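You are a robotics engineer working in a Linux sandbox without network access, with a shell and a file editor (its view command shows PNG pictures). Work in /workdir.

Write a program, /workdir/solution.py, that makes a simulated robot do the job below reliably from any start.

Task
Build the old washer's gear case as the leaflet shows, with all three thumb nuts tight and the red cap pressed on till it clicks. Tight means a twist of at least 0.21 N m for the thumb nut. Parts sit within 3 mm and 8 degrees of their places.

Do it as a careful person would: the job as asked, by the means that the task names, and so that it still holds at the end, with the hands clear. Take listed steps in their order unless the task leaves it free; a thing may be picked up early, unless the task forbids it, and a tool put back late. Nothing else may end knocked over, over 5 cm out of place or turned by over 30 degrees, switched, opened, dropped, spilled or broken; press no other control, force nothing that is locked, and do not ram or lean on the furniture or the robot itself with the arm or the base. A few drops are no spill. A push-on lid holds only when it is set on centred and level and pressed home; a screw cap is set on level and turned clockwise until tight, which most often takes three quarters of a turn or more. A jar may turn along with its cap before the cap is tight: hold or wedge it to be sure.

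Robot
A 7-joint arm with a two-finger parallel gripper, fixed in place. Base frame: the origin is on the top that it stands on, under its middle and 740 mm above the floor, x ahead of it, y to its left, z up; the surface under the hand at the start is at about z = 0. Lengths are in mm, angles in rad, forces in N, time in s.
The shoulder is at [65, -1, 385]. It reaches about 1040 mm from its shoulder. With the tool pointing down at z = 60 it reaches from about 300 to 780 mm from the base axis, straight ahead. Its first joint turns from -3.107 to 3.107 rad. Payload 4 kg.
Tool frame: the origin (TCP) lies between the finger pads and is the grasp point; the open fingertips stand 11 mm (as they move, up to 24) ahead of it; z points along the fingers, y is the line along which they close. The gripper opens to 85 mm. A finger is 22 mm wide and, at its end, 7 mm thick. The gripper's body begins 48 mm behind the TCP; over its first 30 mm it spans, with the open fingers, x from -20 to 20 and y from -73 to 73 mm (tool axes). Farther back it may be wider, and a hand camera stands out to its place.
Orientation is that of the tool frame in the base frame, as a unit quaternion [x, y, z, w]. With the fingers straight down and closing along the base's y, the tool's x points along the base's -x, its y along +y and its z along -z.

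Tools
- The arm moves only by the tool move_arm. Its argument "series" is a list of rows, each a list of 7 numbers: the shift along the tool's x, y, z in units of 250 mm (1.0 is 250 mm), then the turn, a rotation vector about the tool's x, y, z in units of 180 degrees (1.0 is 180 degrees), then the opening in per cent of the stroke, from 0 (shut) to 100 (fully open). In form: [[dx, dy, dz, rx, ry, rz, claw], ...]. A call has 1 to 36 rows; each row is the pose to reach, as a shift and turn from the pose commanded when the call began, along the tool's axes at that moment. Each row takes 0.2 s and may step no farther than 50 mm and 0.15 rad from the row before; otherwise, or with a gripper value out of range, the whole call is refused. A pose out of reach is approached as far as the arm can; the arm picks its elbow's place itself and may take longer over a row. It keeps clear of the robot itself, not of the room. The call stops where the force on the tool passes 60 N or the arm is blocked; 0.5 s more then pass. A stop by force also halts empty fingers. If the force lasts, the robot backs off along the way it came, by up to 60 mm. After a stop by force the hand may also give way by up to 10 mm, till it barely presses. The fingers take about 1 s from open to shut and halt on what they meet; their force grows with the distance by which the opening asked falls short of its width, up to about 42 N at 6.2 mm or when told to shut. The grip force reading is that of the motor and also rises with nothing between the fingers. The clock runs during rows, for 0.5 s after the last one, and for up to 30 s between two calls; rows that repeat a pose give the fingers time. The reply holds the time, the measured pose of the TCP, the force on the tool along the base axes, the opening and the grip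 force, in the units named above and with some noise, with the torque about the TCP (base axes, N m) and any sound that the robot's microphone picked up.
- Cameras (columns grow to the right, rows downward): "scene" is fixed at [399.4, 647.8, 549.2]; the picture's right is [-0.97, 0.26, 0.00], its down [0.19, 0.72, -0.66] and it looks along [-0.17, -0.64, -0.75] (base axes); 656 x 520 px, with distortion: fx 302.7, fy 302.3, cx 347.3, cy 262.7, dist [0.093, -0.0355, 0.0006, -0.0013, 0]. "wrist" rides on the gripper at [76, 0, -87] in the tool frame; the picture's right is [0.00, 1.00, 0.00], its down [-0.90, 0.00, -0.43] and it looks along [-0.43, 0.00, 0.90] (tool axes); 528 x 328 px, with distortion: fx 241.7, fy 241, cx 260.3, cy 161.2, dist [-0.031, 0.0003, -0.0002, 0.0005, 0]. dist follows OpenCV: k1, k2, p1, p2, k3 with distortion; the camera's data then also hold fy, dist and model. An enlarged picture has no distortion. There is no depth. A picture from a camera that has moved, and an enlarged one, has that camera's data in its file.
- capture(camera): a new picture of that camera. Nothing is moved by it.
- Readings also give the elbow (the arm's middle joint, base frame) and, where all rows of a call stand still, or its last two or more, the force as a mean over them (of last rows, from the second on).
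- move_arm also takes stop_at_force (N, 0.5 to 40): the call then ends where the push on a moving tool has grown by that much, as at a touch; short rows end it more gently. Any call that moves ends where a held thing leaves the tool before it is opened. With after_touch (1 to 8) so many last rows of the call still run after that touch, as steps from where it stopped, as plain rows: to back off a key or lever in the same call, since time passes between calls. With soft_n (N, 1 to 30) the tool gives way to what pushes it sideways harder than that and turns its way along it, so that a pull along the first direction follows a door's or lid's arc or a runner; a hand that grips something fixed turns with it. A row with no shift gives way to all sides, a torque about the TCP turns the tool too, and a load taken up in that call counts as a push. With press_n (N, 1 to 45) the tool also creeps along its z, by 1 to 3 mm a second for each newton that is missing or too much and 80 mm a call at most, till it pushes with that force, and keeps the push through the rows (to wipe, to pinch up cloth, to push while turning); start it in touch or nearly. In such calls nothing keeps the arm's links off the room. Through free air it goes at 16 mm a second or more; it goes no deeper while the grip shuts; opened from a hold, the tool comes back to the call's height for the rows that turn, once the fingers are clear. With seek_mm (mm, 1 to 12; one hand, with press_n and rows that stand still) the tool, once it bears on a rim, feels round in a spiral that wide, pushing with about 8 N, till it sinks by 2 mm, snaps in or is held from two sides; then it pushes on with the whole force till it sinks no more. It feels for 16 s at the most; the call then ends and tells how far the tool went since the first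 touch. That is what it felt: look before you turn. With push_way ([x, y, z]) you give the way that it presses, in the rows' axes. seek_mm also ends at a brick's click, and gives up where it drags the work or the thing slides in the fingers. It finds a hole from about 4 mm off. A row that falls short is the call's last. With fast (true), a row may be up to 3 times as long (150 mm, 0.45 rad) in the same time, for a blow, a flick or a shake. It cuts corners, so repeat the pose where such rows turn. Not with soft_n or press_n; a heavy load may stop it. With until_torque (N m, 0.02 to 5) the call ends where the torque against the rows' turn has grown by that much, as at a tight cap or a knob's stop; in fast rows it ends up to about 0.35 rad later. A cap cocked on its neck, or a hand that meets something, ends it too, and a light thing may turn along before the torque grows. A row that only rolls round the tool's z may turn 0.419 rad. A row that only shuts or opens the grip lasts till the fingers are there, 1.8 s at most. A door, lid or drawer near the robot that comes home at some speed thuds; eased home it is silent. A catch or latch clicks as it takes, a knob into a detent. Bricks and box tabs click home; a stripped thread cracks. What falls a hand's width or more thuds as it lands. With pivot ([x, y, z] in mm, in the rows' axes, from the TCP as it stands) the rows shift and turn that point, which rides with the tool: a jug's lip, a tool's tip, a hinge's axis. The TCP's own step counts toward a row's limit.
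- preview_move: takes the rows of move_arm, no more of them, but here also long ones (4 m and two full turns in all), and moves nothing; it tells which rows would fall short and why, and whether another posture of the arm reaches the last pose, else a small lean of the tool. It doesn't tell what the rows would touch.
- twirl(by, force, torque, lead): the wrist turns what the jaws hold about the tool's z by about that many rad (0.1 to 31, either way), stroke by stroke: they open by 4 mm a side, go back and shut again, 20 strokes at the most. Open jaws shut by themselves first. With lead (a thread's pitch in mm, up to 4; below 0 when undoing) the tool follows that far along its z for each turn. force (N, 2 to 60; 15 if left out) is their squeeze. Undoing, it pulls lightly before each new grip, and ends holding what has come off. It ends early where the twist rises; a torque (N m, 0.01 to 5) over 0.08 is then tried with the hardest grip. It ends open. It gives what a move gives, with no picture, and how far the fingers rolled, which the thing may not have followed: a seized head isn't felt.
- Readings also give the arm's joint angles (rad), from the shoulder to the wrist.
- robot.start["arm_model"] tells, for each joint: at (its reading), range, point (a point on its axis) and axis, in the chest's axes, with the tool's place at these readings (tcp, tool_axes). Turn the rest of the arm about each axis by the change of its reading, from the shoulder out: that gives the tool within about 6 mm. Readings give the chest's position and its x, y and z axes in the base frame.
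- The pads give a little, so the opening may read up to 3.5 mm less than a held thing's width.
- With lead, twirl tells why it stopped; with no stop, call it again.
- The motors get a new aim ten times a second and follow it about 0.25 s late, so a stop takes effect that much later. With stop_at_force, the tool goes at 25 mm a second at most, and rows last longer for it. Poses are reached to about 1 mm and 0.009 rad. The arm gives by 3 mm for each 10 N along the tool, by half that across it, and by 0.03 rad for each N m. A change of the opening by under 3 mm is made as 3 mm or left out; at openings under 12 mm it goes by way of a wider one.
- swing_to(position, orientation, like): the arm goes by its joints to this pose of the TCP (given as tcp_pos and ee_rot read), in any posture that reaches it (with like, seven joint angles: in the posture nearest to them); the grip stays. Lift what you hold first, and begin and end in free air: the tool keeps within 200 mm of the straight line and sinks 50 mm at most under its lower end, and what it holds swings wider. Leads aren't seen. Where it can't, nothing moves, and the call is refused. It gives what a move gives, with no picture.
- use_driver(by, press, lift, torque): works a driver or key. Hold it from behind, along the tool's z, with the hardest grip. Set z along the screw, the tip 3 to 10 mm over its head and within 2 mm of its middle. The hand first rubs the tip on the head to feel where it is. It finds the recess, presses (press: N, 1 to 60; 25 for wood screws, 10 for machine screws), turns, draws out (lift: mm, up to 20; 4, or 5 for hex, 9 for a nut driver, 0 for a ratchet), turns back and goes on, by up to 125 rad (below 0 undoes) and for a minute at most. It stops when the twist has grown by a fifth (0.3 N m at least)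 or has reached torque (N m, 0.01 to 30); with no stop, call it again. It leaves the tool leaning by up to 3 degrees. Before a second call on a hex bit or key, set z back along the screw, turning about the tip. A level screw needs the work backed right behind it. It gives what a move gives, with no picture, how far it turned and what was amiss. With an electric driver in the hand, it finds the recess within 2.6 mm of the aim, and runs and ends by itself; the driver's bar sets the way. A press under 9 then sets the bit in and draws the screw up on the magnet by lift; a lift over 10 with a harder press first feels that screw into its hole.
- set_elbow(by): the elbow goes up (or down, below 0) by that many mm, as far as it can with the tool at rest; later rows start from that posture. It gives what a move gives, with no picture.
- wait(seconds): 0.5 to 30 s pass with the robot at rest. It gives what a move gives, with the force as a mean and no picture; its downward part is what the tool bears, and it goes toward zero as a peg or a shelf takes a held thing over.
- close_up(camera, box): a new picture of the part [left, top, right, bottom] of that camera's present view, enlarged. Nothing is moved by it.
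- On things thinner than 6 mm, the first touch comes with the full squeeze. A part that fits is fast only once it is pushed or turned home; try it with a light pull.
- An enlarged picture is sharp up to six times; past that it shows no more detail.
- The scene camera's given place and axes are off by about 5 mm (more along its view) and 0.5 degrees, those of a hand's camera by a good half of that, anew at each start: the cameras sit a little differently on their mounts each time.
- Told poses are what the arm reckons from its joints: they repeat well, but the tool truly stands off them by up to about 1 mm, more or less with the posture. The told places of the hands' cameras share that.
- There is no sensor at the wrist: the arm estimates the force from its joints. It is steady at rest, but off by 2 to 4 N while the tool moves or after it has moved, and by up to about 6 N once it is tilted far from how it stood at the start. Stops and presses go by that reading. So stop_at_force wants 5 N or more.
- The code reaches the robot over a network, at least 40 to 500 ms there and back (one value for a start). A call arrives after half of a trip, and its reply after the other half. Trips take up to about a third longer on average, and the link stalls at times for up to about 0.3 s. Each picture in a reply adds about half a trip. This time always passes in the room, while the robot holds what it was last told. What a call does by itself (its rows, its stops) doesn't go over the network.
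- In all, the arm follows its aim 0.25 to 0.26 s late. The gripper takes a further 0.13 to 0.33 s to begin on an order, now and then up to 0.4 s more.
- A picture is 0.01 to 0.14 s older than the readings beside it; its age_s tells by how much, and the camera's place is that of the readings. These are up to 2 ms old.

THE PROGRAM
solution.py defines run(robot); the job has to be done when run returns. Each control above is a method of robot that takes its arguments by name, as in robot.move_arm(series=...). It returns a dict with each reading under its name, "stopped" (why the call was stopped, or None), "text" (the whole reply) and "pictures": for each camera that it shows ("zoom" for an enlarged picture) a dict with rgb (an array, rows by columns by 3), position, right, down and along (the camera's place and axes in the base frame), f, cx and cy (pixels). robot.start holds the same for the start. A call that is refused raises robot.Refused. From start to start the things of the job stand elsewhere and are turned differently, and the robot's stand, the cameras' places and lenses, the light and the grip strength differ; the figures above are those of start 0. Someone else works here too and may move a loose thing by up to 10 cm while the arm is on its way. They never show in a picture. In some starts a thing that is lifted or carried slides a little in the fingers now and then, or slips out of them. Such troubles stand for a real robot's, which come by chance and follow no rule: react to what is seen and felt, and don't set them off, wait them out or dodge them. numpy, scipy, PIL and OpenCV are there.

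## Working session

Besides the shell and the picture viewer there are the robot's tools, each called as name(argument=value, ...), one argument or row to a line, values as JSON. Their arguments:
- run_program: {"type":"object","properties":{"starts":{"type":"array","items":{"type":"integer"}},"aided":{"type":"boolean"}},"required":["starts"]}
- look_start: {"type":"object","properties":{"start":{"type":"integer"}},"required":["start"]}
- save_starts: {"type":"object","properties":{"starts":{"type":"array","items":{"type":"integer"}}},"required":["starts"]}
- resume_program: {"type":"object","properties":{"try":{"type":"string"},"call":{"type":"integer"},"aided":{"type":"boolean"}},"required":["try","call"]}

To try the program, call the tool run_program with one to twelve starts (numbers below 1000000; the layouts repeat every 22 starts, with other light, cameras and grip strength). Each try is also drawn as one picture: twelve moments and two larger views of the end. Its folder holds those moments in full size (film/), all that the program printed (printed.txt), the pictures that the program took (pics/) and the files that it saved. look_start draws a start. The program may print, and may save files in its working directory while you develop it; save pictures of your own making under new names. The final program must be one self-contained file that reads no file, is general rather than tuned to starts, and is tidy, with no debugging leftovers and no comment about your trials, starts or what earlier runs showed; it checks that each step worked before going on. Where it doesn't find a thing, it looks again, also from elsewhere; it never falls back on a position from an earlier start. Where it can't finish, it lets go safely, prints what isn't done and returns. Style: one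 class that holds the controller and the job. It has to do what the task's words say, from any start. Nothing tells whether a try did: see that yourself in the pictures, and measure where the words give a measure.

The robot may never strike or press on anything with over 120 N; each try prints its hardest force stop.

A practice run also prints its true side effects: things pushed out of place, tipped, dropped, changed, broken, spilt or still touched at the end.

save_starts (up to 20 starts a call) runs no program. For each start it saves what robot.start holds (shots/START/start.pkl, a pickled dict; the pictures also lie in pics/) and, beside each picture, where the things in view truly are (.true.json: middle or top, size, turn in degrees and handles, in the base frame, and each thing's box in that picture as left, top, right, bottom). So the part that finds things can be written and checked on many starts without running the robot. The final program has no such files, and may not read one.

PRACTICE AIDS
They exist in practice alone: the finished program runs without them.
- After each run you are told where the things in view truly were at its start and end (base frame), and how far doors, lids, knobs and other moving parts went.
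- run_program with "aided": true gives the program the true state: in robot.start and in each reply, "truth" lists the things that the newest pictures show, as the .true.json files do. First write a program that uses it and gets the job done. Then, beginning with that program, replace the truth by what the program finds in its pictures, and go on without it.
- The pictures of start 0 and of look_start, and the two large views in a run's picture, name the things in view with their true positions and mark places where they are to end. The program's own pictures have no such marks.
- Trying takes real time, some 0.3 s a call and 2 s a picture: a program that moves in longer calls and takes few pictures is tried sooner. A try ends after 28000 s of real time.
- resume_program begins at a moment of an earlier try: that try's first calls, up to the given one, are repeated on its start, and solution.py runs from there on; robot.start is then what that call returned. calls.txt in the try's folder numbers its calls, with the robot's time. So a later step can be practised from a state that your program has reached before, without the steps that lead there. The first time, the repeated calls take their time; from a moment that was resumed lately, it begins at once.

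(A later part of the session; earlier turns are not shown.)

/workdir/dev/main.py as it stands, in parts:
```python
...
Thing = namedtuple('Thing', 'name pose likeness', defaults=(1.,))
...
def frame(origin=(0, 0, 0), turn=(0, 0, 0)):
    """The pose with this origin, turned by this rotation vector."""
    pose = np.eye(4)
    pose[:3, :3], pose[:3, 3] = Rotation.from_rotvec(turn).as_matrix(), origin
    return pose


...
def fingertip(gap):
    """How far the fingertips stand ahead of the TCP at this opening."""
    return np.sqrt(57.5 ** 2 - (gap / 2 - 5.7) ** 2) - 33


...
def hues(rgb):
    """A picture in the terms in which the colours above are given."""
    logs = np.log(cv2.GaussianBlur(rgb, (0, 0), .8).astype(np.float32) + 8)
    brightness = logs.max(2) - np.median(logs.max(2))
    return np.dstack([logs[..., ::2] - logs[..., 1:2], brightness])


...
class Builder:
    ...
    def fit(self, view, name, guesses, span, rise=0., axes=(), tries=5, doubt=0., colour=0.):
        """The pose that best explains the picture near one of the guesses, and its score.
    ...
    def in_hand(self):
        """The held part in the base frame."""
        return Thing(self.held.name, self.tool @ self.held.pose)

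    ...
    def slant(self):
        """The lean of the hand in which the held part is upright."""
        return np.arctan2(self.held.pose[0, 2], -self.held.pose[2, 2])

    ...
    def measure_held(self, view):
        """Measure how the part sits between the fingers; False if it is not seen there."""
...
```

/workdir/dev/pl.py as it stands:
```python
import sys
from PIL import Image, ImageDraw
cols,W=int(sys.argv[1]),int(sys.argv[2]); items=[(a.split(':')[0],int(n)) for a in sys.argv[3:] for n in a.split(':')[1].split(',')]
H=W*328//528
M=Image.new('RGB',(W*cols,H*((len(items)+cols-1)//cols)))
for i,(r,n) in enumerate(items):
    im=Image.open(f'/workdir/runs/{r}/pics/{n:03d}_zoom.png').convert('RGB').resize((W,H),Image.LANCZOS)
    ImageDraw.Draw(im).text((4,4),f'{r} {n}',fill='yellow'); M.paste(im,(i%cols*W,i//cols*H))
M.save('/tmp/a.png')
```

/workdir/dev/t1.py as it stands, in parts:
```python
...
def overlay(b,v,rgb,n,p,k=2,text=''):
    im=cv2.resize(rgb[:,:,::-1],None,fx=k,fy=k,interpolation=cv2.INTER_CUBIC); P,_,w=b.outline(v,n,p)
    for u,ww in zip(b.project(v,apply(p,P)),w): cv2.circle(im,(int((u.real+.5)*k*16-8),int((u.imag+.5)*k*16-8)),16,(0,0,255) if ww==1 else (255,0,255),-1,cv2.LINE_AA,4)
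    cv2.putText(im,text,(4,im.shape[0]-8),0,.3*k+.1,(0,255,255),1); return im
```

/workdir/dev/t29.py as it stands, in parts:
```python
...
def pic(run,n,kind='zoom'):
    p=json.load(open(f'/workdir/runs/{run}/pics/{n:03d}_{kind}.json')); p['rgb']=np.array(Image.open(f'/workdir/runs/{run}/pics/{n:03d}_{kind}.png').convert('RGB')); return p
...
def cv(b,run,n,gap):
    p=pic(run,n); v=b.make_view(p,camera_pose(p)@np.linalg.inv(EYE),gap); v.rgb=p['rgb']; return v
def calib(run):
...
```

```bash
cd /workdir && sed -n 1010,1292p dev/main.py; ls runs/042_start15415/pics | grep zoom.png | tr '\n' ' '| sed 's/_zoom.png//g'
```

```text
                if score > .3:
                    seen = self.project(view, top(Thing(peg.name, pose)))
                    sightings.append((view, index, seen))
        if len(sightings) < 14:
            raise Setback('its pins were not seen well enough')

        def misses(x):
            self.mount = frame(x[5:8], x[8:])
            tops = [top(peg) for peg in self.pegs(x[:5])]
            for view in views:
                view.camera = view.told @ self.mount
            off = np.array([self.project(view, tops[k]) - seen for view, k, seen in sightings])
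            return np.r_[off.real, off.imag, (x[2] - layout[2]) / height_doubt,
                         x[5:8] / 10, x[8:] / .016]

        best = least_squares(misses, np.r_[layout, np.zeros(6)], loss='soft_l1', f_scale=.4,
                             x_scale=[1, 1, 1, .02, .02, 1, 1, 1, .01, .01, .01]).x
        misses(best)
        return best[:5]

    def search(self, name):
        """Look for a missing part where it was last seen, then all over the mat.

        A doubtful find counts only if the whole round shows nothing better.
        """
        if self.searches == len(ASPECTS):
            raise RuntimeError(f'a {name} was not found')
        turn, finds = ASPECTS[self.searches], []
        looks = [(self.last_seen, turn, 285.), (self.last_seen, turn - 1.1, 200.),
                 (middle(self.built[0]), turn + 1.1, 200.)]
        looks += [(spot, turn, 285.) for spot in self.tiles(80 * max(turn, 0))]
        for spot, turn, above in looks:
            try:
                self.regroup()
                spot, view = np.r_[spot[:2], self.floor], self.overview(spot, turn, above)
                if above > 250:
                    self.take_stock(view, spot)
                if not self.missing(name):
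                    return
                for seen in filter(None, map(self.locate, self.leads(view, name, spot, above))):
                    finds.append(seen)
                    if seen.likeness > .34 and self.has_room(seen):
                        return self.enter([seen])
            except Setback as setback:
                print(f'While looking for the {name}: {setback}')
            if above < 250:
                self.refuted = []
        self.enter(finds)
        if self.missing(name):
            self.searches, self.offered = self.searches + 1, True
            raise Setback('it was not found')

    def leads(self, view, name, spot, above):
        """The three likeliest ways in which a part may have fallen, in a view round the spot."""
        base = self.built[0].pose[:3, 3]
        found = self.candidates(view, name, spot, .6 * above, fallen=True)
        for z in (25, 58) if np.linalg.norm(spot - base) < 200 else ():
            found += self.candidates(view, name, base + UP * z, 85, fallen=True)
        found = [self.settled(view, thing, 20, self.others(None))
                 for thing in found if thing.likeness > .16]
        found = sorted(filter(None, found), key=lambda thing: -thing.likeness)
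        return islice(filter(self.is_borne, filter(self.has_room, found)), 3)

    def locate(self, thing):
        """Look closely at a loose part and return it as it is seen now, or None."""
        name, (x, y, z) = thing.name, middle(thing)
        self.opening = min(2 * radius(name), KINDS[name].width + 12) + 6
        z += 20 if thing.pose[2, 2] > .9 else 55 + height(name) / 2
        hover = [(cost + 60 * lean, np.r_[x, y, z, yaw + ASPECTS[self.searches], lean])
                 for cost, yaw in self.yaws() for lean in np.arange(6) * .07]
        self.travel(min((choice for choice in hover if self.reaches(choice[1] + (0, 0, 90, 0, 0))),
                        key=lambda choice: choice[0], default=hover[72])[1])
        seen = self.recognise(self.look(surface(thing), 12), thing)
        if not seen or seen.likeness < .36:
            # In a wider picture the gears' teeth blur into the circles that are looked for.
            wider = self.recognise(self.look(middle(thing), 100), thing)
            if wider and wider.likeness > (seen.likeness + .15 if seen else .36):
                seen = wider
        if not seen:
            self.refuted.append(middle(thing))
        return seen

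    def recognise(self, view, thing):
        """The part that a close view shows near the thing's place, if any."""
        name = thing.name
        spins = np.radians([0, -2, 2, -4, 4, -6, 6]) if name == 'cover' else [0]
        guesses = [thing.pose @ frame(turn=UP * spin) for spin in spins]
        pose, score = self.fit(view, name, guesses, 11, 12, [.1 * UP] * (name == 'cover'))
        fits = [(pose, score)]
        if not is_upright(thing) or score < .42:
            anyhow = [frame(middle(thing), turn) @ frame(-UP * height(name) / 2)
                      for turn in attitudes(name) if radius(name) < 30]
            raised = surface(thing)[:, 2].min() > self.floor + 3.5
            fits += [self.fit_tilted(view, name, some, 11, rise)
                     for some, rise in ((guesses, 16), (guesses, 0), (anyhow, 3 * raised)) if some]
        fits = [self.judge(view, name, *fitted) for fitted in fits]
        fits = [self.settled(view, fit, 6, self.others(thing))
                for fit in fits if fit.likeness > .29]
        return max(filter(None, fits), default=None,
                   key=lambda fit: fit.likeness + .04 * is_upright(fit))

    # ------------------------------------------------------------------ handling parts

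    def grasps(self, thing):
        """(cost, gap, stance) for the ways in which the fingers can close on a part."""
        kind, axis = KINDS[thing.name], thing.pose[:3, 2]
        standing = radius(thing.name) > 30 or not is_lying(thing.pose)
        places, ground = waists(thing.name), surface(thing)[:, 2].min()
        for (cost, yaw), lean in product(self.yaws(210), np.arange(LEANS[0], LEANS[1], .07)):
            across, ahead = level(yaw + np.pi / 2), np.sin(lean) * level(yaw) - np.cos(lean) * UP
            slant = wrapped(lean + np.arctan2(axis @ level(yaw), axis[2]))
            cost, ways = cost + 100 * abs(axis @ across), []
            if abs(axis @ across) > .2:
                continue
            if standing and abs(slant) < .4:
                tips = top(thing) + (thing.name == 'ring') * RING_WALL * across
                tips += level(yaw) * np.tan(slant) * kind.depth / 2
                tips -= axis * (kind.depth - 8 * abs(slant))
                ways.append((60 * max(slant, -2 * slant) + 100 * (slant < -.15), tips, kind.width))
            elif not standing:
                cost += 120 * abs(slant - np.clip(slant, *LEANS)) + 20 * abs(lean)
                within_reach = places if abs(slant) < 1.7 else places[:1]
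                for (z, width), depth in product(within_reach, (7, 3)):
                    tips = apply(thing.pose, UP * z) + depth * ahead
                    tips[2] = max(tips[2], ground + 1.5 + 11 * abs(np.sin(lean)))
                    awkward = abs(z - (height(thing.name) - 10)) + 70 * (self.off_mat(tips) > 0)
                    ways.append((awkward - 3 * depth, tips, width))
            for (awkward, tips, width), margin in product(ways, (10, 5)):
                stance = np.r_[tips - ahead * fingertip(min(width, STROKE)), yaw, lean]
                cost_in_all = cost + awkward + 30 * self.tries_at(stance) + 8 * (10 - margin)
                if width + margin < STROKE:
                    yield cost_in_all, width + margin, stance

    def tries_at(self, stance):
        """How often the present part has been gripped or pushed in much this stance."""
        return sum((abs(stance - other) < (20, 20, 20, .4, .2)).all() for other in self.tried)

    def pick(self, name):
        """Take the part of this kind that lies nearest to the base."""
        if self.missing(name):
            self.search(name)
        thing = min((thing for thing in self.loose if thing.name == name),
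                    key=lambda thing: np.linalg.norm(middle(thing) - middle(self.built[0])))
        seen = self.locate(thing)
        self.forget(thing)
        if not seen:
            raise Setback('it is no longer where it was')
        self.loose.append(seen)
        if self.fumbles == 2:
            self.fumbles = 0
            try:
                self.shove(seen)
            finally:
                self.forget(seen)
            raise Setback('it had to be pushed to where there is more room')
        self.fumbles += 1
        opening, stance = self.roomiest(self.grasps(seen), seen)
        self.opening = opening
        self.tried.append(stance)
        self.travel(stance)
        self.move(stance, step=5, guard=10)
        if self.tool[2, 3] > stance[2] + 2.5:
            raise Setback('the fingers met something beside it')
        self.grip(0)
        if self.gap < 3:
            if seen.likeness < .36 or self.fumbles > 1:
                self.refuted.append(middle(seen))
            self.forget(seen)
            raise Setback('the fingers closed on nothing')
        if not KINDS[name].width - 3.5 < self.gap < opening - 2:
            raise Setback('the fingers did not close on it')
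        self.forget(seen)
        pose = np.linalg.inv(self.tool) @ seen.pose
        squaring = np.cross(pose[:3, 2], pose[:3, 2] * (1, 0, 1))
        pose = turned(pose, squaring, UP * fingertip(self.gap))
        pose[1, 3] = RING_WALL * (name == 'ring')
        self.held, self.snapped, self.fumbles, self.searches = Thing(name, pose), False, 0, 0

    def pushes(self, thing):
        """(cost, gap, first and last stance) for the ways in which shut fingers can shift a part.

        They push it from behind or, where there is no room for that, draw it along by its top.
        """
        points, centre = surface(thing), middle(thing)
        low, high = points[:, 2].min(), points[:, 2].max()
        crown, outward = points[points[:, 2] > high - 1.5].mean(0), centre - middle(self.built[0])
        near = [other for other in self.others(thing)
                if np.linalg.norm(middle(other) - centre) < radius(other.name) + 90]
        for heading in spaced(16):
            way = level(heading)
            stuck = sum(overlap(Thing(thing.name, frame(way * length + 3 * UP) @ thing.pose), other)
                        for length in (7, 14, 21, 28, 45) for other in near)
            cost = 40 * stuck - 15 * way @ outward / np.linalg.norm(outward)
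            cost += 2 * max(self.off_mat(centre + 45 * way), 0)
            rear = centre + way * ((points - centre) @ way).min()
            for yaw in wrapped(heading + spaced(4)[:2], self.front, np.pi):
                for more, place, z in ((0, rear, low + 4), (15, rear, min(high - 4, low + 16)),
                                       (120, crown, high)):
                    first = np.r_[place[:2], z + fingertip(0), yaw, 0]
                    while place is rear and clearance(first, 0, points).min() < 3:
                        first[:3] -= way
                    last = first + np.r_[30 * way, 0, 0]
                    yield cost + more + 30 * self.tries_at(last), 0, first, last

    def shove(self, thing):
        """Shift a part that is hemmed in toward more room."""
        gap, first, last = self.roomiest(self.pushes(thing), thing)
        self.tried.append(last)
        self.travel(first)
        self.grip(gap)
        on_top = first[2] - fingertip(gap) > surface(thing)[:, 2].max() - 1
        if self.rise_to(first[2] - 6 * on_top, step=5, guard=8):
            self.rise_to(self.goal[2] - 3, free=False)
        self.move(np.r_[last[:2], self.goal[2:]], step=4, guard=12)

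    def in_hand(self):
        """The held part in the base frame."""
        return Thing(self.held.name, self.tool @ self.held.pose)

    def foot(self):
        return self.in_hand().pose[:3, 3]

    def slant(self):
        """The lean of the hand in which the held part is upright."""
        return np.arctan2(self.held.pose[0, 2], -self.held.pose[2, 2])

    def stance_for(self, foot, yaw):
        """The stance in which the held part stands upright with its foot at this point."""
        stance = np.r_[0, 0, 0, yaw, self.slant()]
        stance[:3] = foot - (tool_pose(stance) @ self.held.pose)[:3, 3]
        return stance

    def measure_held(self, view):
        """Measure how the part sits between the fingers; False if it is not seen there."""
        name, expected = self.in_hand()[:2]
        forward, across = self.tool[:3, :2].T
        tips = apply(self.tool, UP * (fingertip(self.gap) - 3))
        axes = [.1 * across] + {'cover': [.1 * UP], 'ring': [.1 * forward]}.get(name, [])
        droops = np.arange(0, .2, .025) if name == 'ring' else [0]
        guesses = [turned(expected, forward * droop, tips) for droop in droops]
        pose, score = self.fit(view, name, guesses, 6, 6, axes, doubt=.015)
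        swung = self.swung(view, pose) if name == 'sun' else None
        if swung is not None:
            pose, score = swung, 1
        elif score < .5:
            guesses = [turned(expected, across * a, tips) for a in np.arange(-12, 13) * .04]
            other, better = self.fit(view, name, guesses, 12, 12, axes)
            if better > score + .07:
                pose, score = other, better
        if score > .25:
            self.held = Thing(name, np.linalg.inv(self.tool) @ pose)
        return score > .25

    def swung(self, view, pose):
        """The sun's pose, swung about its tip onto its gear; None if no gear is seen there.

        The teeth hide the gear's rim from `fit`, but the smooth face ends sharply at their roots.
        """
        (r, z, _), tip = KINDS['sun'].section[2], top(Thing('sun', pose))
        circles = np.multiply.outer(r + np.array([-1.45, -.45, .55]), level(spaced(200))) + UP * z

        def sharpness(swing):
            brightness = sample(view.hues, self.project(view, apply(swing, circles)))[..., 2]
            on_face, at_roots = abs(np.diff(brightness, axis=0)).clip(0, .15).mean(1)
            return at_roots - on_face

        turns = product(np.arange(-.021, .022, .003), np.arange(-.36, .36, .003))
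        best = max((turned(pose, view.tool[:3, :2] @ turn, tip) for turn in turns), key=sharpness)
        return best if sharpness(best) > .05 else None

    def let_go(self):
        """Let go of the held part and rise clear of it."""
        part = self.in_hand()
        self.release()
        self.held, self.last_seen = None, middle(part)
        self.rise_to(max(surface(part)[:, 2].max() + 36, self.clear_height(self.goal)))
        return part

    def set_down(self):
        """Put the held part on a free spot of the mat, as upright as the hand's lean allows."""
        self.regroup()
        if not self.held:
            return
004 006 009 011 014 016 019 028 034 046 062 074 076 083 095 097 098 101 104 110 122 124 130 141 144 149 161 163 165 171 182 184 186 188 194 217 220 222 224 227 229 237 253 255 256 262 274 276 278 281 286 300 302 304 306 309 310 312 313 320 340 342 347 361 371 373 375 377 378 384 397 399 402 404 406 407 409 410 413 414 416 418 419 421 422 425 426 428 430 431 433 436 437 439 441 442 444 445 448 449 451 453 454 456 457 459 460 462 463 471 473 474 481 483 484 493 495 497 498 500 501 504 505 507 509 510 512 513 515 516 518 521 522 524 525 527 528 530 532 533 535 538 539 541 542 544 545 547 549 550 552 553 555 556 558 560 563 565 567 569 570 572 575 576 578 580 581 588 590 591 598 600 601 610 612 614 616 622 624 632 634 635 643 645 647 648 650 656 658 659 666 668 669 677 679 682 684 695 697 703 705 706 714 716 718 720 727 729 741 743 751 753 755 757 764 766 769 771 776 778 786 788 790 791 793 794 796 797 799 802 803 805 806 808 809 811 813 814 816 817 819 820 822 824 825 827 828 830 832 835 836 838 839 846 848 853 855 863 865 867 868 870 871 873 874 880 882 883 891 893 894 902 904 906 908 914 
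```

```bash
cd /workdir && python dev/pl.py 3 528 042_start15409:4,6,9,33,36,38,41,43,46 && cp /tmp/a.png /tmp/b.png && python dev/pl.py 4 396 042_start15415:371,373,375,377,378,384,397,399,402,404,406,407,409,410,413,414,416,418,419,421,422,425,426,428
```

```text
(no output)
```

View /tmp/b.png

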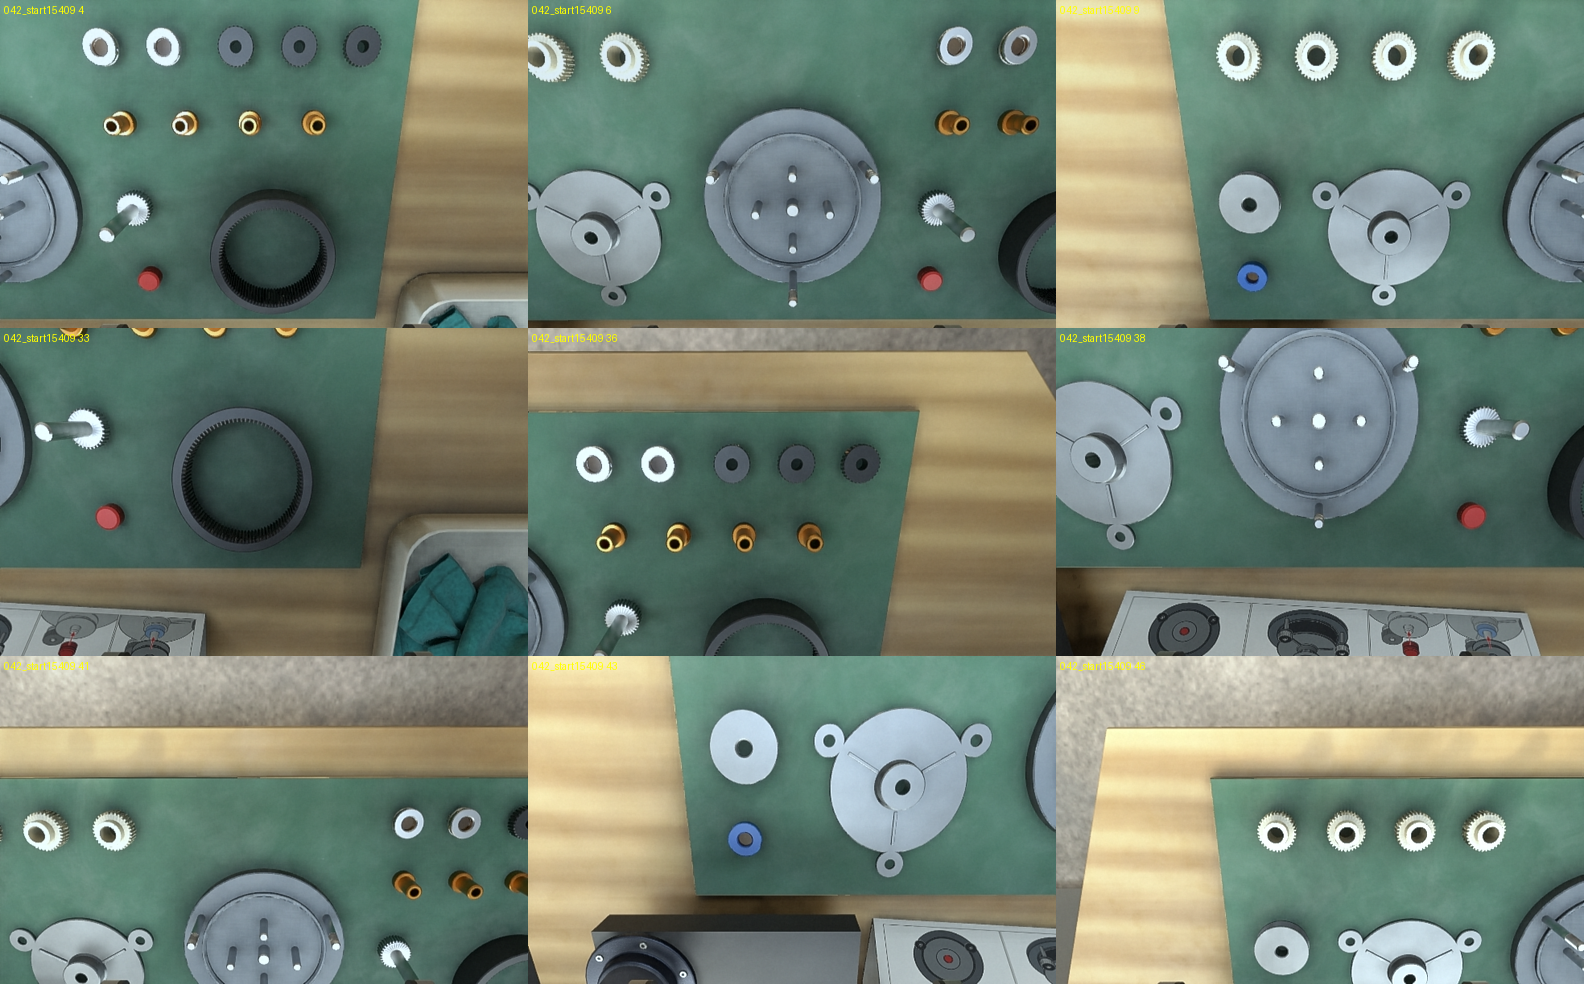

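View /tmp/a.png

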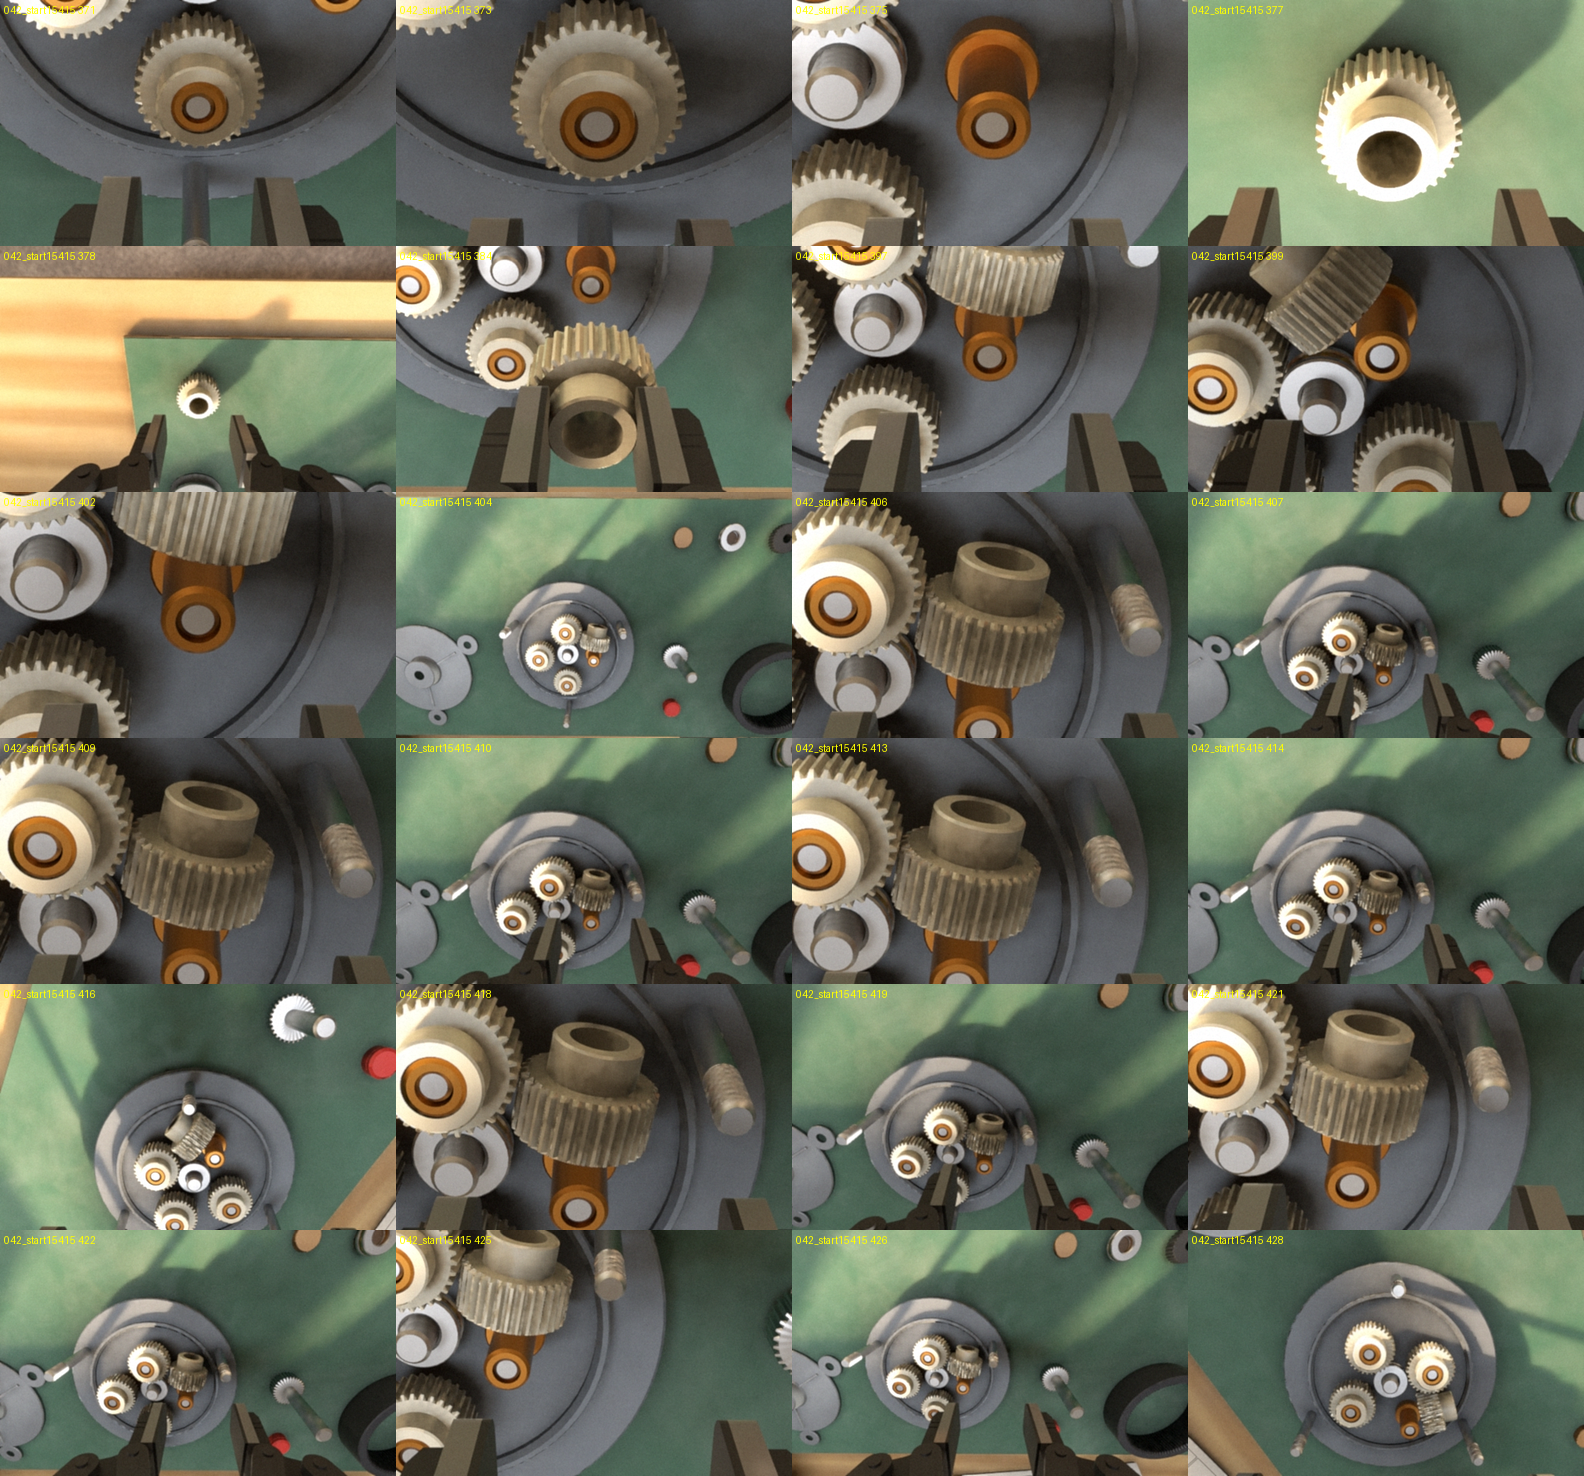

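```bash
cd /workdir && python dev/pl.py 4 396 042_start15415:237,262,286,300,302,304,306,309,310,312,313,320,340,342,347,361,371,384 && cp /tmp/a.png /tmp/b.png; python dev/pl.py 5 316 042_start15415:459,460,462,463,471,473,474,481,483,484,493,495,497,498,500,501,504,505,507,509,510,512,513,515,516,518,521,522,524,525; sed -n 255,365p runs/042_start15415/calls.txt | tr '\n' ';'; cat dev/t25.py | head -40; cat dev/mk.sh
```

```text
255 406.8 s move_arm;256 407.6 s move_arm;257 408.8 s move_arm;258 409.5 s move_arm;259 410.8 s move_arm;260 410.8 s close_up;261 414.2 s move_arm;262 414.3 s close_up;263 417.8 s move_arm;264 417.9 s close_up;265 420.0 s move_arm;266 420.1 s close_up;267 444.4 s move_arm;268 444.6 s close_up;269 447.1 s close_up;270 450.6 s move_arm;271 450.6 s close_up;272 453.1 s close_up;273 457.5 s move_arm;274 460.4 s move_arm;275 463.6 s move_arm;276 465.4 s move_arm;277 466.2 s move_arm;278 467.4 s move_arm;279 467.4 s close_up;280 470.3 s move_arm;281 472.5 s move_arm;282 474.3 s set_elbow;283 476.4 s move_arm;284 479.4 s move_arm;285 481.6 s move_arm;286 486.6 s move_arm;287 487.4 s move_arm;288 488.1 s move_arm;289 489.8 s move_arm;290 491.0 s move_arm;291 492.8 s move_arm;292 494.6 s move_arm;293 496.4 s move_arm;294 498.8 s move_arm;295 500.6 s set_elbow;296 503.0 s move_arm;297 503.1 s close_up;298 505.7 s move_arm;299 505.7 s close_up;300 508.9 s move_arm;301 510.9 s move_arm;302 512.3 s move_arm;303 515.0 s move_arm;304 515.1 s close_up;305 516.1 s move_arm;306 518.4 s move_arm;307 519.1 s move_arm;308 520.3 s move_arm;309 522.3 s move_arm;310 524.9 s move_arm;311 525.7 s move_arm;312 528.1 s move_arm;313 528.9 s move_arm;314 530.4 s move_arm;315 531.4 s move_arm;316 532.5 s move_arm;317 532.6 s close_up;318 534.1 s move_arm;319 535.3 s move_arm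;320 536.1 s move_arm;321 537.2 s move_arm;322 538.6 s move_arm;323 539.9 s move_arm;324 540.7 s move_arm;325 541.7 s move_arm;326 542.9 s move_arm;327 543.0 s close_up;328 544.5 s move_arm;329 544.5 s close_up;330 546.0 s move_arm;331 546.1 s close_up;332 549.8 s move_arm;333 549.8 s close_up;334 551.9 s close_up;335 554.1 s move_arm;336 556.1 s move_arm;337 557.5 s move_arm;338 561.3 s move_arm;339 561.4 s close_up;340 562.5 s move_arm;341 564.7 s move_arm;342 565.5 s move_arm;343 566.7 s move_arm;344 568.1 s move_arm;345 570.7 s move_arm;346 571.9 s move_arm;347 574.5 s move_arm;348 575.3 s move_arm;349 576.5 s move_arm;350 577.2 s move_arm;351 578.5 s move_arm;352 578.5 s close_up;353 581.8 s move_arm;354 581.9 s close_up;355 585.1 s move_arm;356 585.2 s close_up;357 587.3 s move_arm;358 587.4 s close_up;359 606.8 s move_arm;360 606.8 s close_up;361 608.9 s close_up;362 611.9 s move_arm;363 611.9 s close_up;364 613.9 s close_up;365 617.0 s move_arm;# dataset of close looks at fallen candidates
import sys; sys.path.insert(0,'/workdir/dev')
from t19 import *
def unplain(x):
    if isinstance(x, tuple) and x and isinstance(x[0], str) and x[0]=='#T': return Thing(*x[1:])
    if isinstance(x, list): return [unplain(y) for y in x]
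    return x
def thing_of(name,pos,ax,lk=1):
    ax=np.array(ax,float); ax=ax/np.linalg.norm(ax); c=np.cross(UP,ax); n=np.linalg.norm(c)
    turn=(c/n if n>1e-9 else np.array([1.,0,0]))*np.arccos(ax[2]); return Thing(name,frame(pos,turn),lk)
def locs(runs):
    for d in sorted(sum([glob.glob(f'/workdir/runs/{r}_start*') for r in runs],[])):
        run=d.split('/')[-1]; ns=[]; inst=0
        try: L=open(d+'/log.txt').read().split('\n')
        except: continue
        for l in L:
            if l.startswith('== install'): inst=int(l.split()[2])
            if l.startswith('#'):
                ns=ns+[int(l.split()[0][1:])] if 'look<locate' in l else []
            m=re.match(r'  -> locate (\w+) (\S+) (\S+)(?: ax(\[.*?\]))? => (.*)',l)
            if m and ns: yield dict(run=run,ns=ns,inst=inst,thing=thing_of(m[1],np.array(eval(m[2]),float),eval(m[4] or '[0,0,1.]'),float(m[3])),old=m[5],lying=bool(m[4]))
def setup(e,n):
    b,v,p=lv(e['run'],n); st=pickle.load(open(f"/workdir/runs/{e['run']}/state{e['inst']:02d}.pk",'rb'))[2]
    b.floor=st['floor']; b.built=unplain(st['built']); b.loose=[t for t in unplain(st['loose']) if t.name!=e['thing'].name]
    b.mat=st.get('mat'); b.mat_size=st.get('mat_size'); b.refuted=[]
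    return b,v,p
if __name__=='__main__':
    E=[e for e in locs(['019','020','025','027','028']) if e['lying']]
    print(len(E)); out=[]
    for e in E:
        b,v,p=setup(e,e['ns'][0]); g=-(v.hues-b.cast)[...,:2].mean(2); m=(g>.1)
        border=np.r_[m[0],m[-1],m[:,0],m[:,-1]].mean(); e['green']=m.mean(); e['thumb']=cv2.resize(p['rgb'][:,:,::-1],(158,98),interpolation=cv2.INTER_AREA)
    pickle.dump([{**e,'thing':tuple(e['thing'])} for e in E],open('/workdir/dev/lying.pk','wb'))
    for k in range(0,len(E),150):
        ims=[]
        for i,e in enumerate(E[k:k+150]):
            im=e['thumb'].copy(); cv2.putText(im,f"{k+i} {e['thing'].name[:2]}{'' if e['old']=='None' else '+'}",(2,12),0,.45,(0,0,255),1); ims.append(im)
        while len(ims)%12: ims.append(ims[0]*0)
        cv2.imwrite(f'/tmp/m{k//150}.png',np.vstack([np.hstack(ims[j:j+12]) for j in range(0,len(ims),12)]))
#!/bin/bash
# usage: mk.sh [stop_after_installs] [resume_state] [extra_file]
cd /workdir
{ cat dev/main.py; echo; echo "_STOP=${1:-99}; _RESUME='${2:-}'; _TRACE=['sight','start_on','slide_down','height_on','press','feel','screw','tighten','run_down','pick','put_on','search','untwist']"; cat dev/hooks.py; [ -n "$3" ] && cat $3; } > solution.py
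python -c "import ast;ast.parse(open('/workdir/solution.py').read())"
```

View /tmp/b.png

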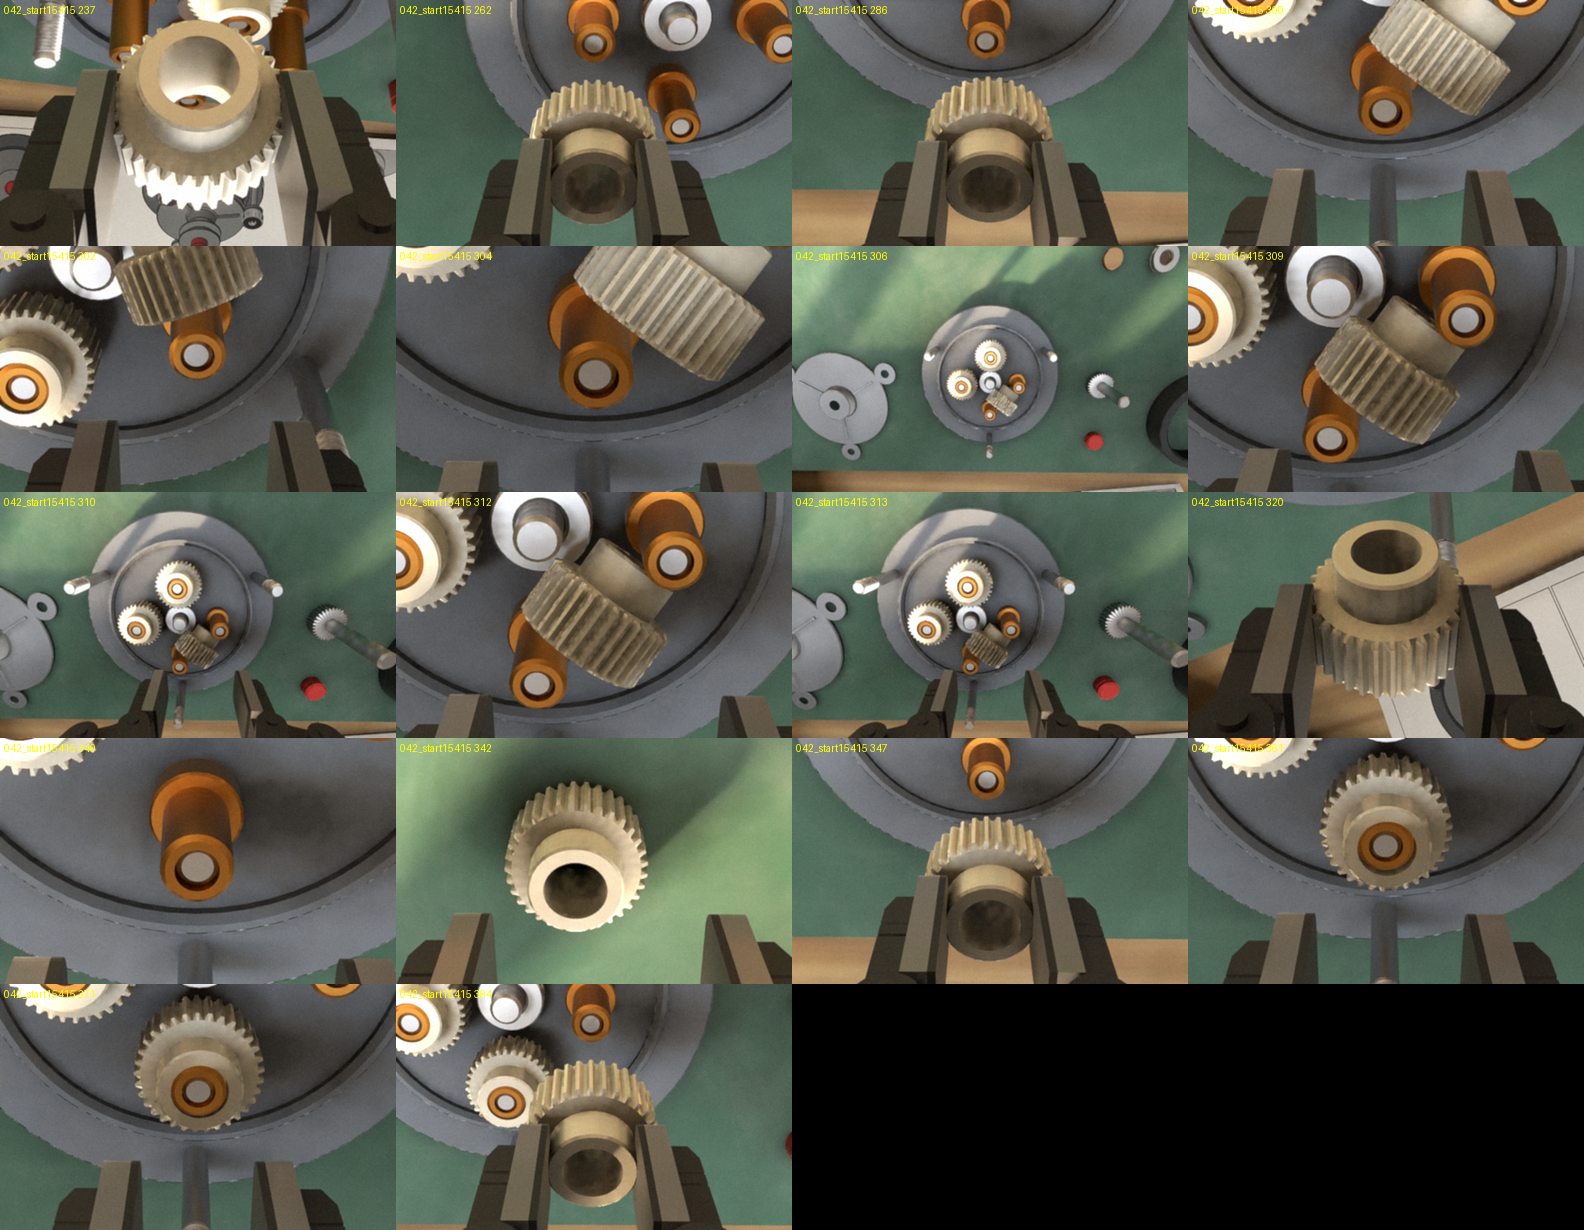

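View /tmp/a.png

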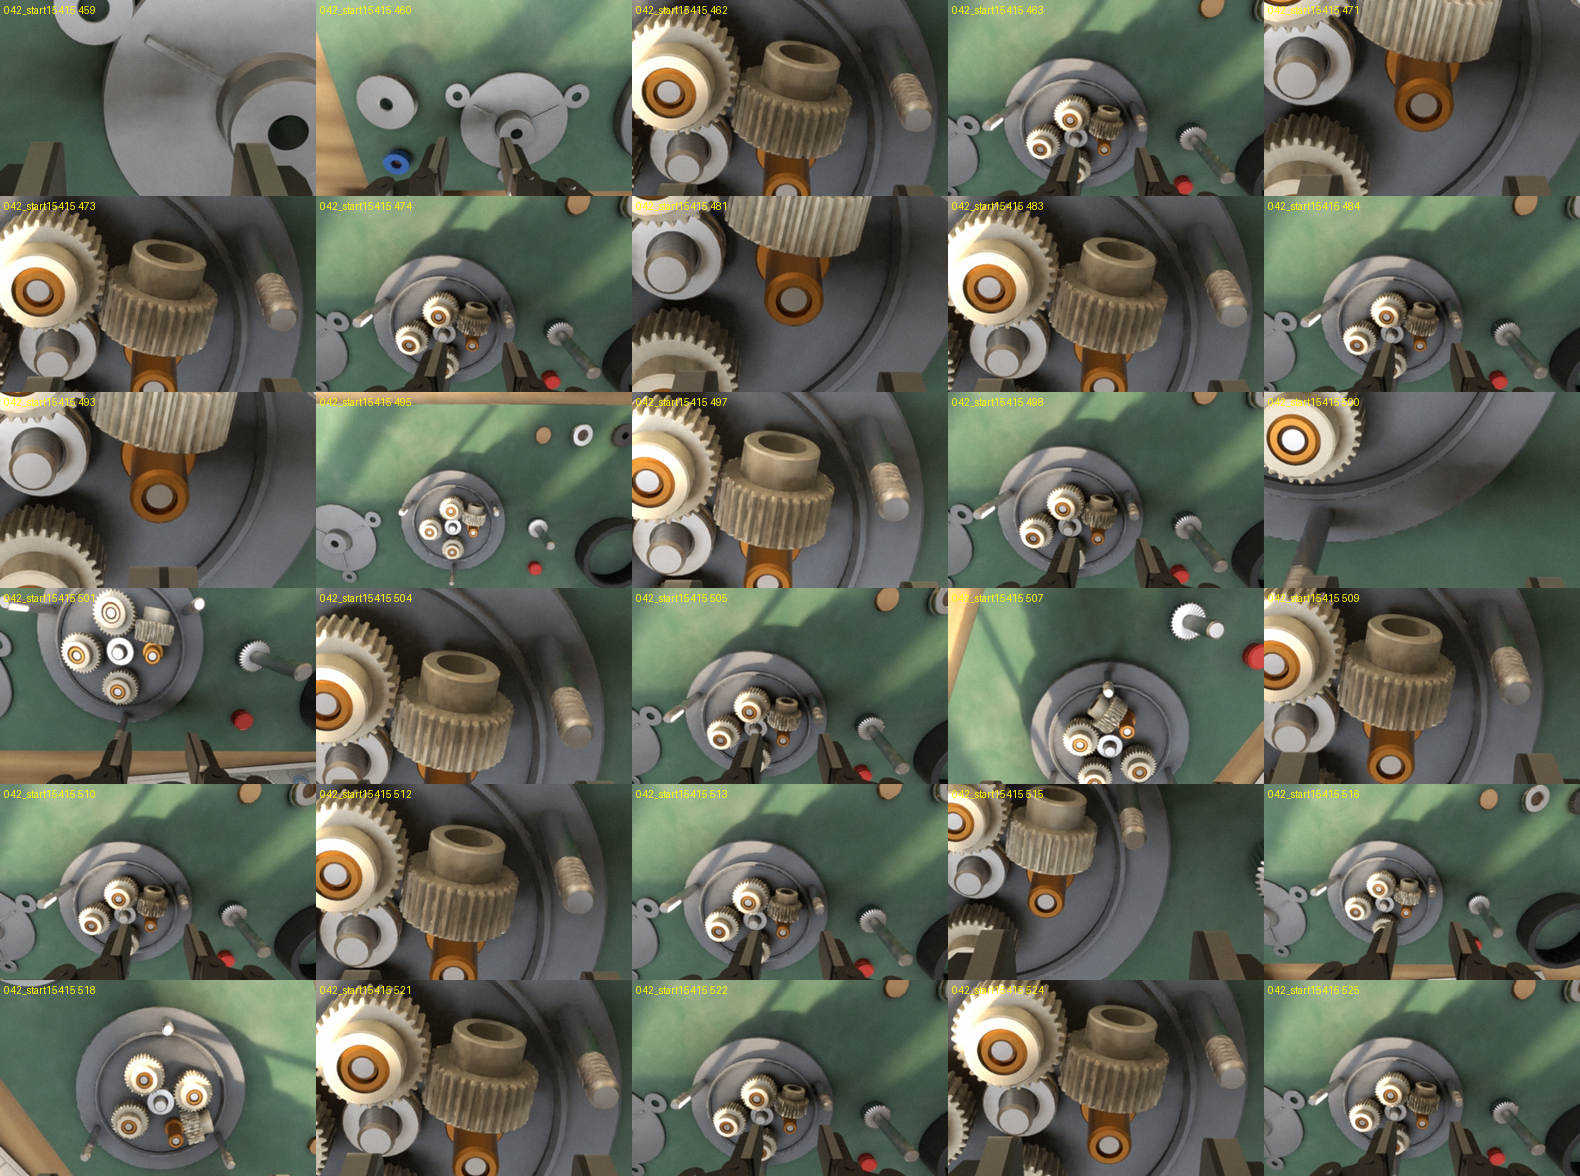

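```bash
cd /workdir && cat dev/t19.py | head -50; cat > dev/t34.py <<'EOF'
import sys; sys.path.insert(0,'/workdir/dev')
from t29 import *
np.set_printoptions(precision=2,suppress=True)
p=pic('042_start15409',6); h=hues(p['rgb']); print('base hue',np.median(h[150:170,230:250].reshape(-1,3),0),'cover',np.median(h[195:215,40:70].reshape(-1,3),0),'mat',np.median(h[20:80,200:340].reshape(-1,3),0))
run='042_start15415'; b=calib(run); ims=[]
for n in (171,194,262,286,347,384):
    v=cv(b,run,n,21.5); b.tool=v.tool; b.gap=21.5
    nominal=frame((0,0,fingertip(22)-8.5+26),(np.pi,0,0)); b.held=Thing('planet',nominal)
    exp=b.in_hand().pose
    pose,sc=b.fit(v,'planet',[exp],6,6,[.1*b.tool[:3,1]],doubt=.015)
    loc=np.linalg.inv(b.tool)@pose
    b.measure_held(v)
    print(n,'first',(loc-nominal)[:3,3],round(np.arctan2(loc[0,2],-loc[2,2]),3),round(sc,2),'final',(b.held.pose-nominal)[:3,3],round(b.slant(),3))
    ims.append(overlay(b,v,v.rgb,'planet',b.in_hand().pose,1))
cv2.imwrite('/tmp/a.png',np.vstack([np.hstack(ims[:3]),np.hstack(ims[3:])]))
EOF
python dev/t34.py
```

```text
import sys; sys.path.insert(0,'/workdir/dev')
from t6 import *
np.set_printoptions(precision=2,suppress=True,linewidth=220)
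def entries(runs,who,name):
    for d in sorted(sum([glob.glob(f'/workdir/runs/{r}_start*') for r in runs],[])):
        run=d.split('/')[-1]; last=None
        try: L=open(d+'/log.txt').read().split('\n')
        except: continue
        for l in L:
            if l.startswith('#'): n=int(l.split()[0][1:])
            m=re.match(r'   fit (\w+) ([a-z ]+) \[(.*?)\] axis \[(.*?)\].*score ([0-9.-]*).*d=\[(.*)\]',l)
            if m and m[1]==who and m[2]==name and n!=last:
                last=n; yield run,n,np.array(eval(m[3])),np.array(eval(m[4])),float(m[5]),np.array(eval(m[6]))
if __name__=='__main__':
  for name,z in (('sun',16),('sun',15),('planet',16)):
    rs=np.arange(13,17.6,.2); acc=[]; seen=set()
    for run,n,pos,ax,sc,d in entries(['025','027'],'recognise',name):
        if run in seen: continue
        seen.add(run)
        b,v,p=lv(run,n); pose=frame(pos); ray=top(Thing(name,pose))-v.camera[:3,3]; pose=frame(ray*(8-pos[2])/ray[2])@pose
        row=[]
        for r in rs:
            a=spaced(120); P=r*level(a)+UP*z; ok=b.in_sight(v,name,pose,P+UP*1.2)
            o=P[ok],level(a+np.pi/2)[ok],np.ones(ok.sum())
            row.append(b.match(v,pose,o,square(1.2,.15).reshape(-1,3),1).max())
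        acc.append(row)
    print(name,z,len(acc)); print(rs); print(np.mean(acc,0))
base hue [-0.1   0.07  0.23] cover [-0.08  0.03  0.38] mat [-0.33 -0.12  0.1 ]
171 first [ 0.13 -0.21 -0.97] -0.017 0.53 final [ 0.13 -0.21 -0.97] -0.017
194 first [-1.76 -0.06  4.71] -0.023 0.49 final [-1.76 -0.06  4.71] -0.023
262 first [ 0.63 -0.23 -0.27] -0.009 0.52 final [ 0.63 -0.23 -0.27] -0.009
286 first [-2.12 -0.19  4.88] -0.02 0.52 final [-2.12 -0.19  4.88] -0.02
347 first [ 0.69 -0.23 -0.09] -0.01 0.56 final [ 0.69 -0.23 -0.09] -0.01
384 first [-2.22 -0.02  4.43] -0.008 0.58 final [-2.22 -0.02  4.43] -0.008
```

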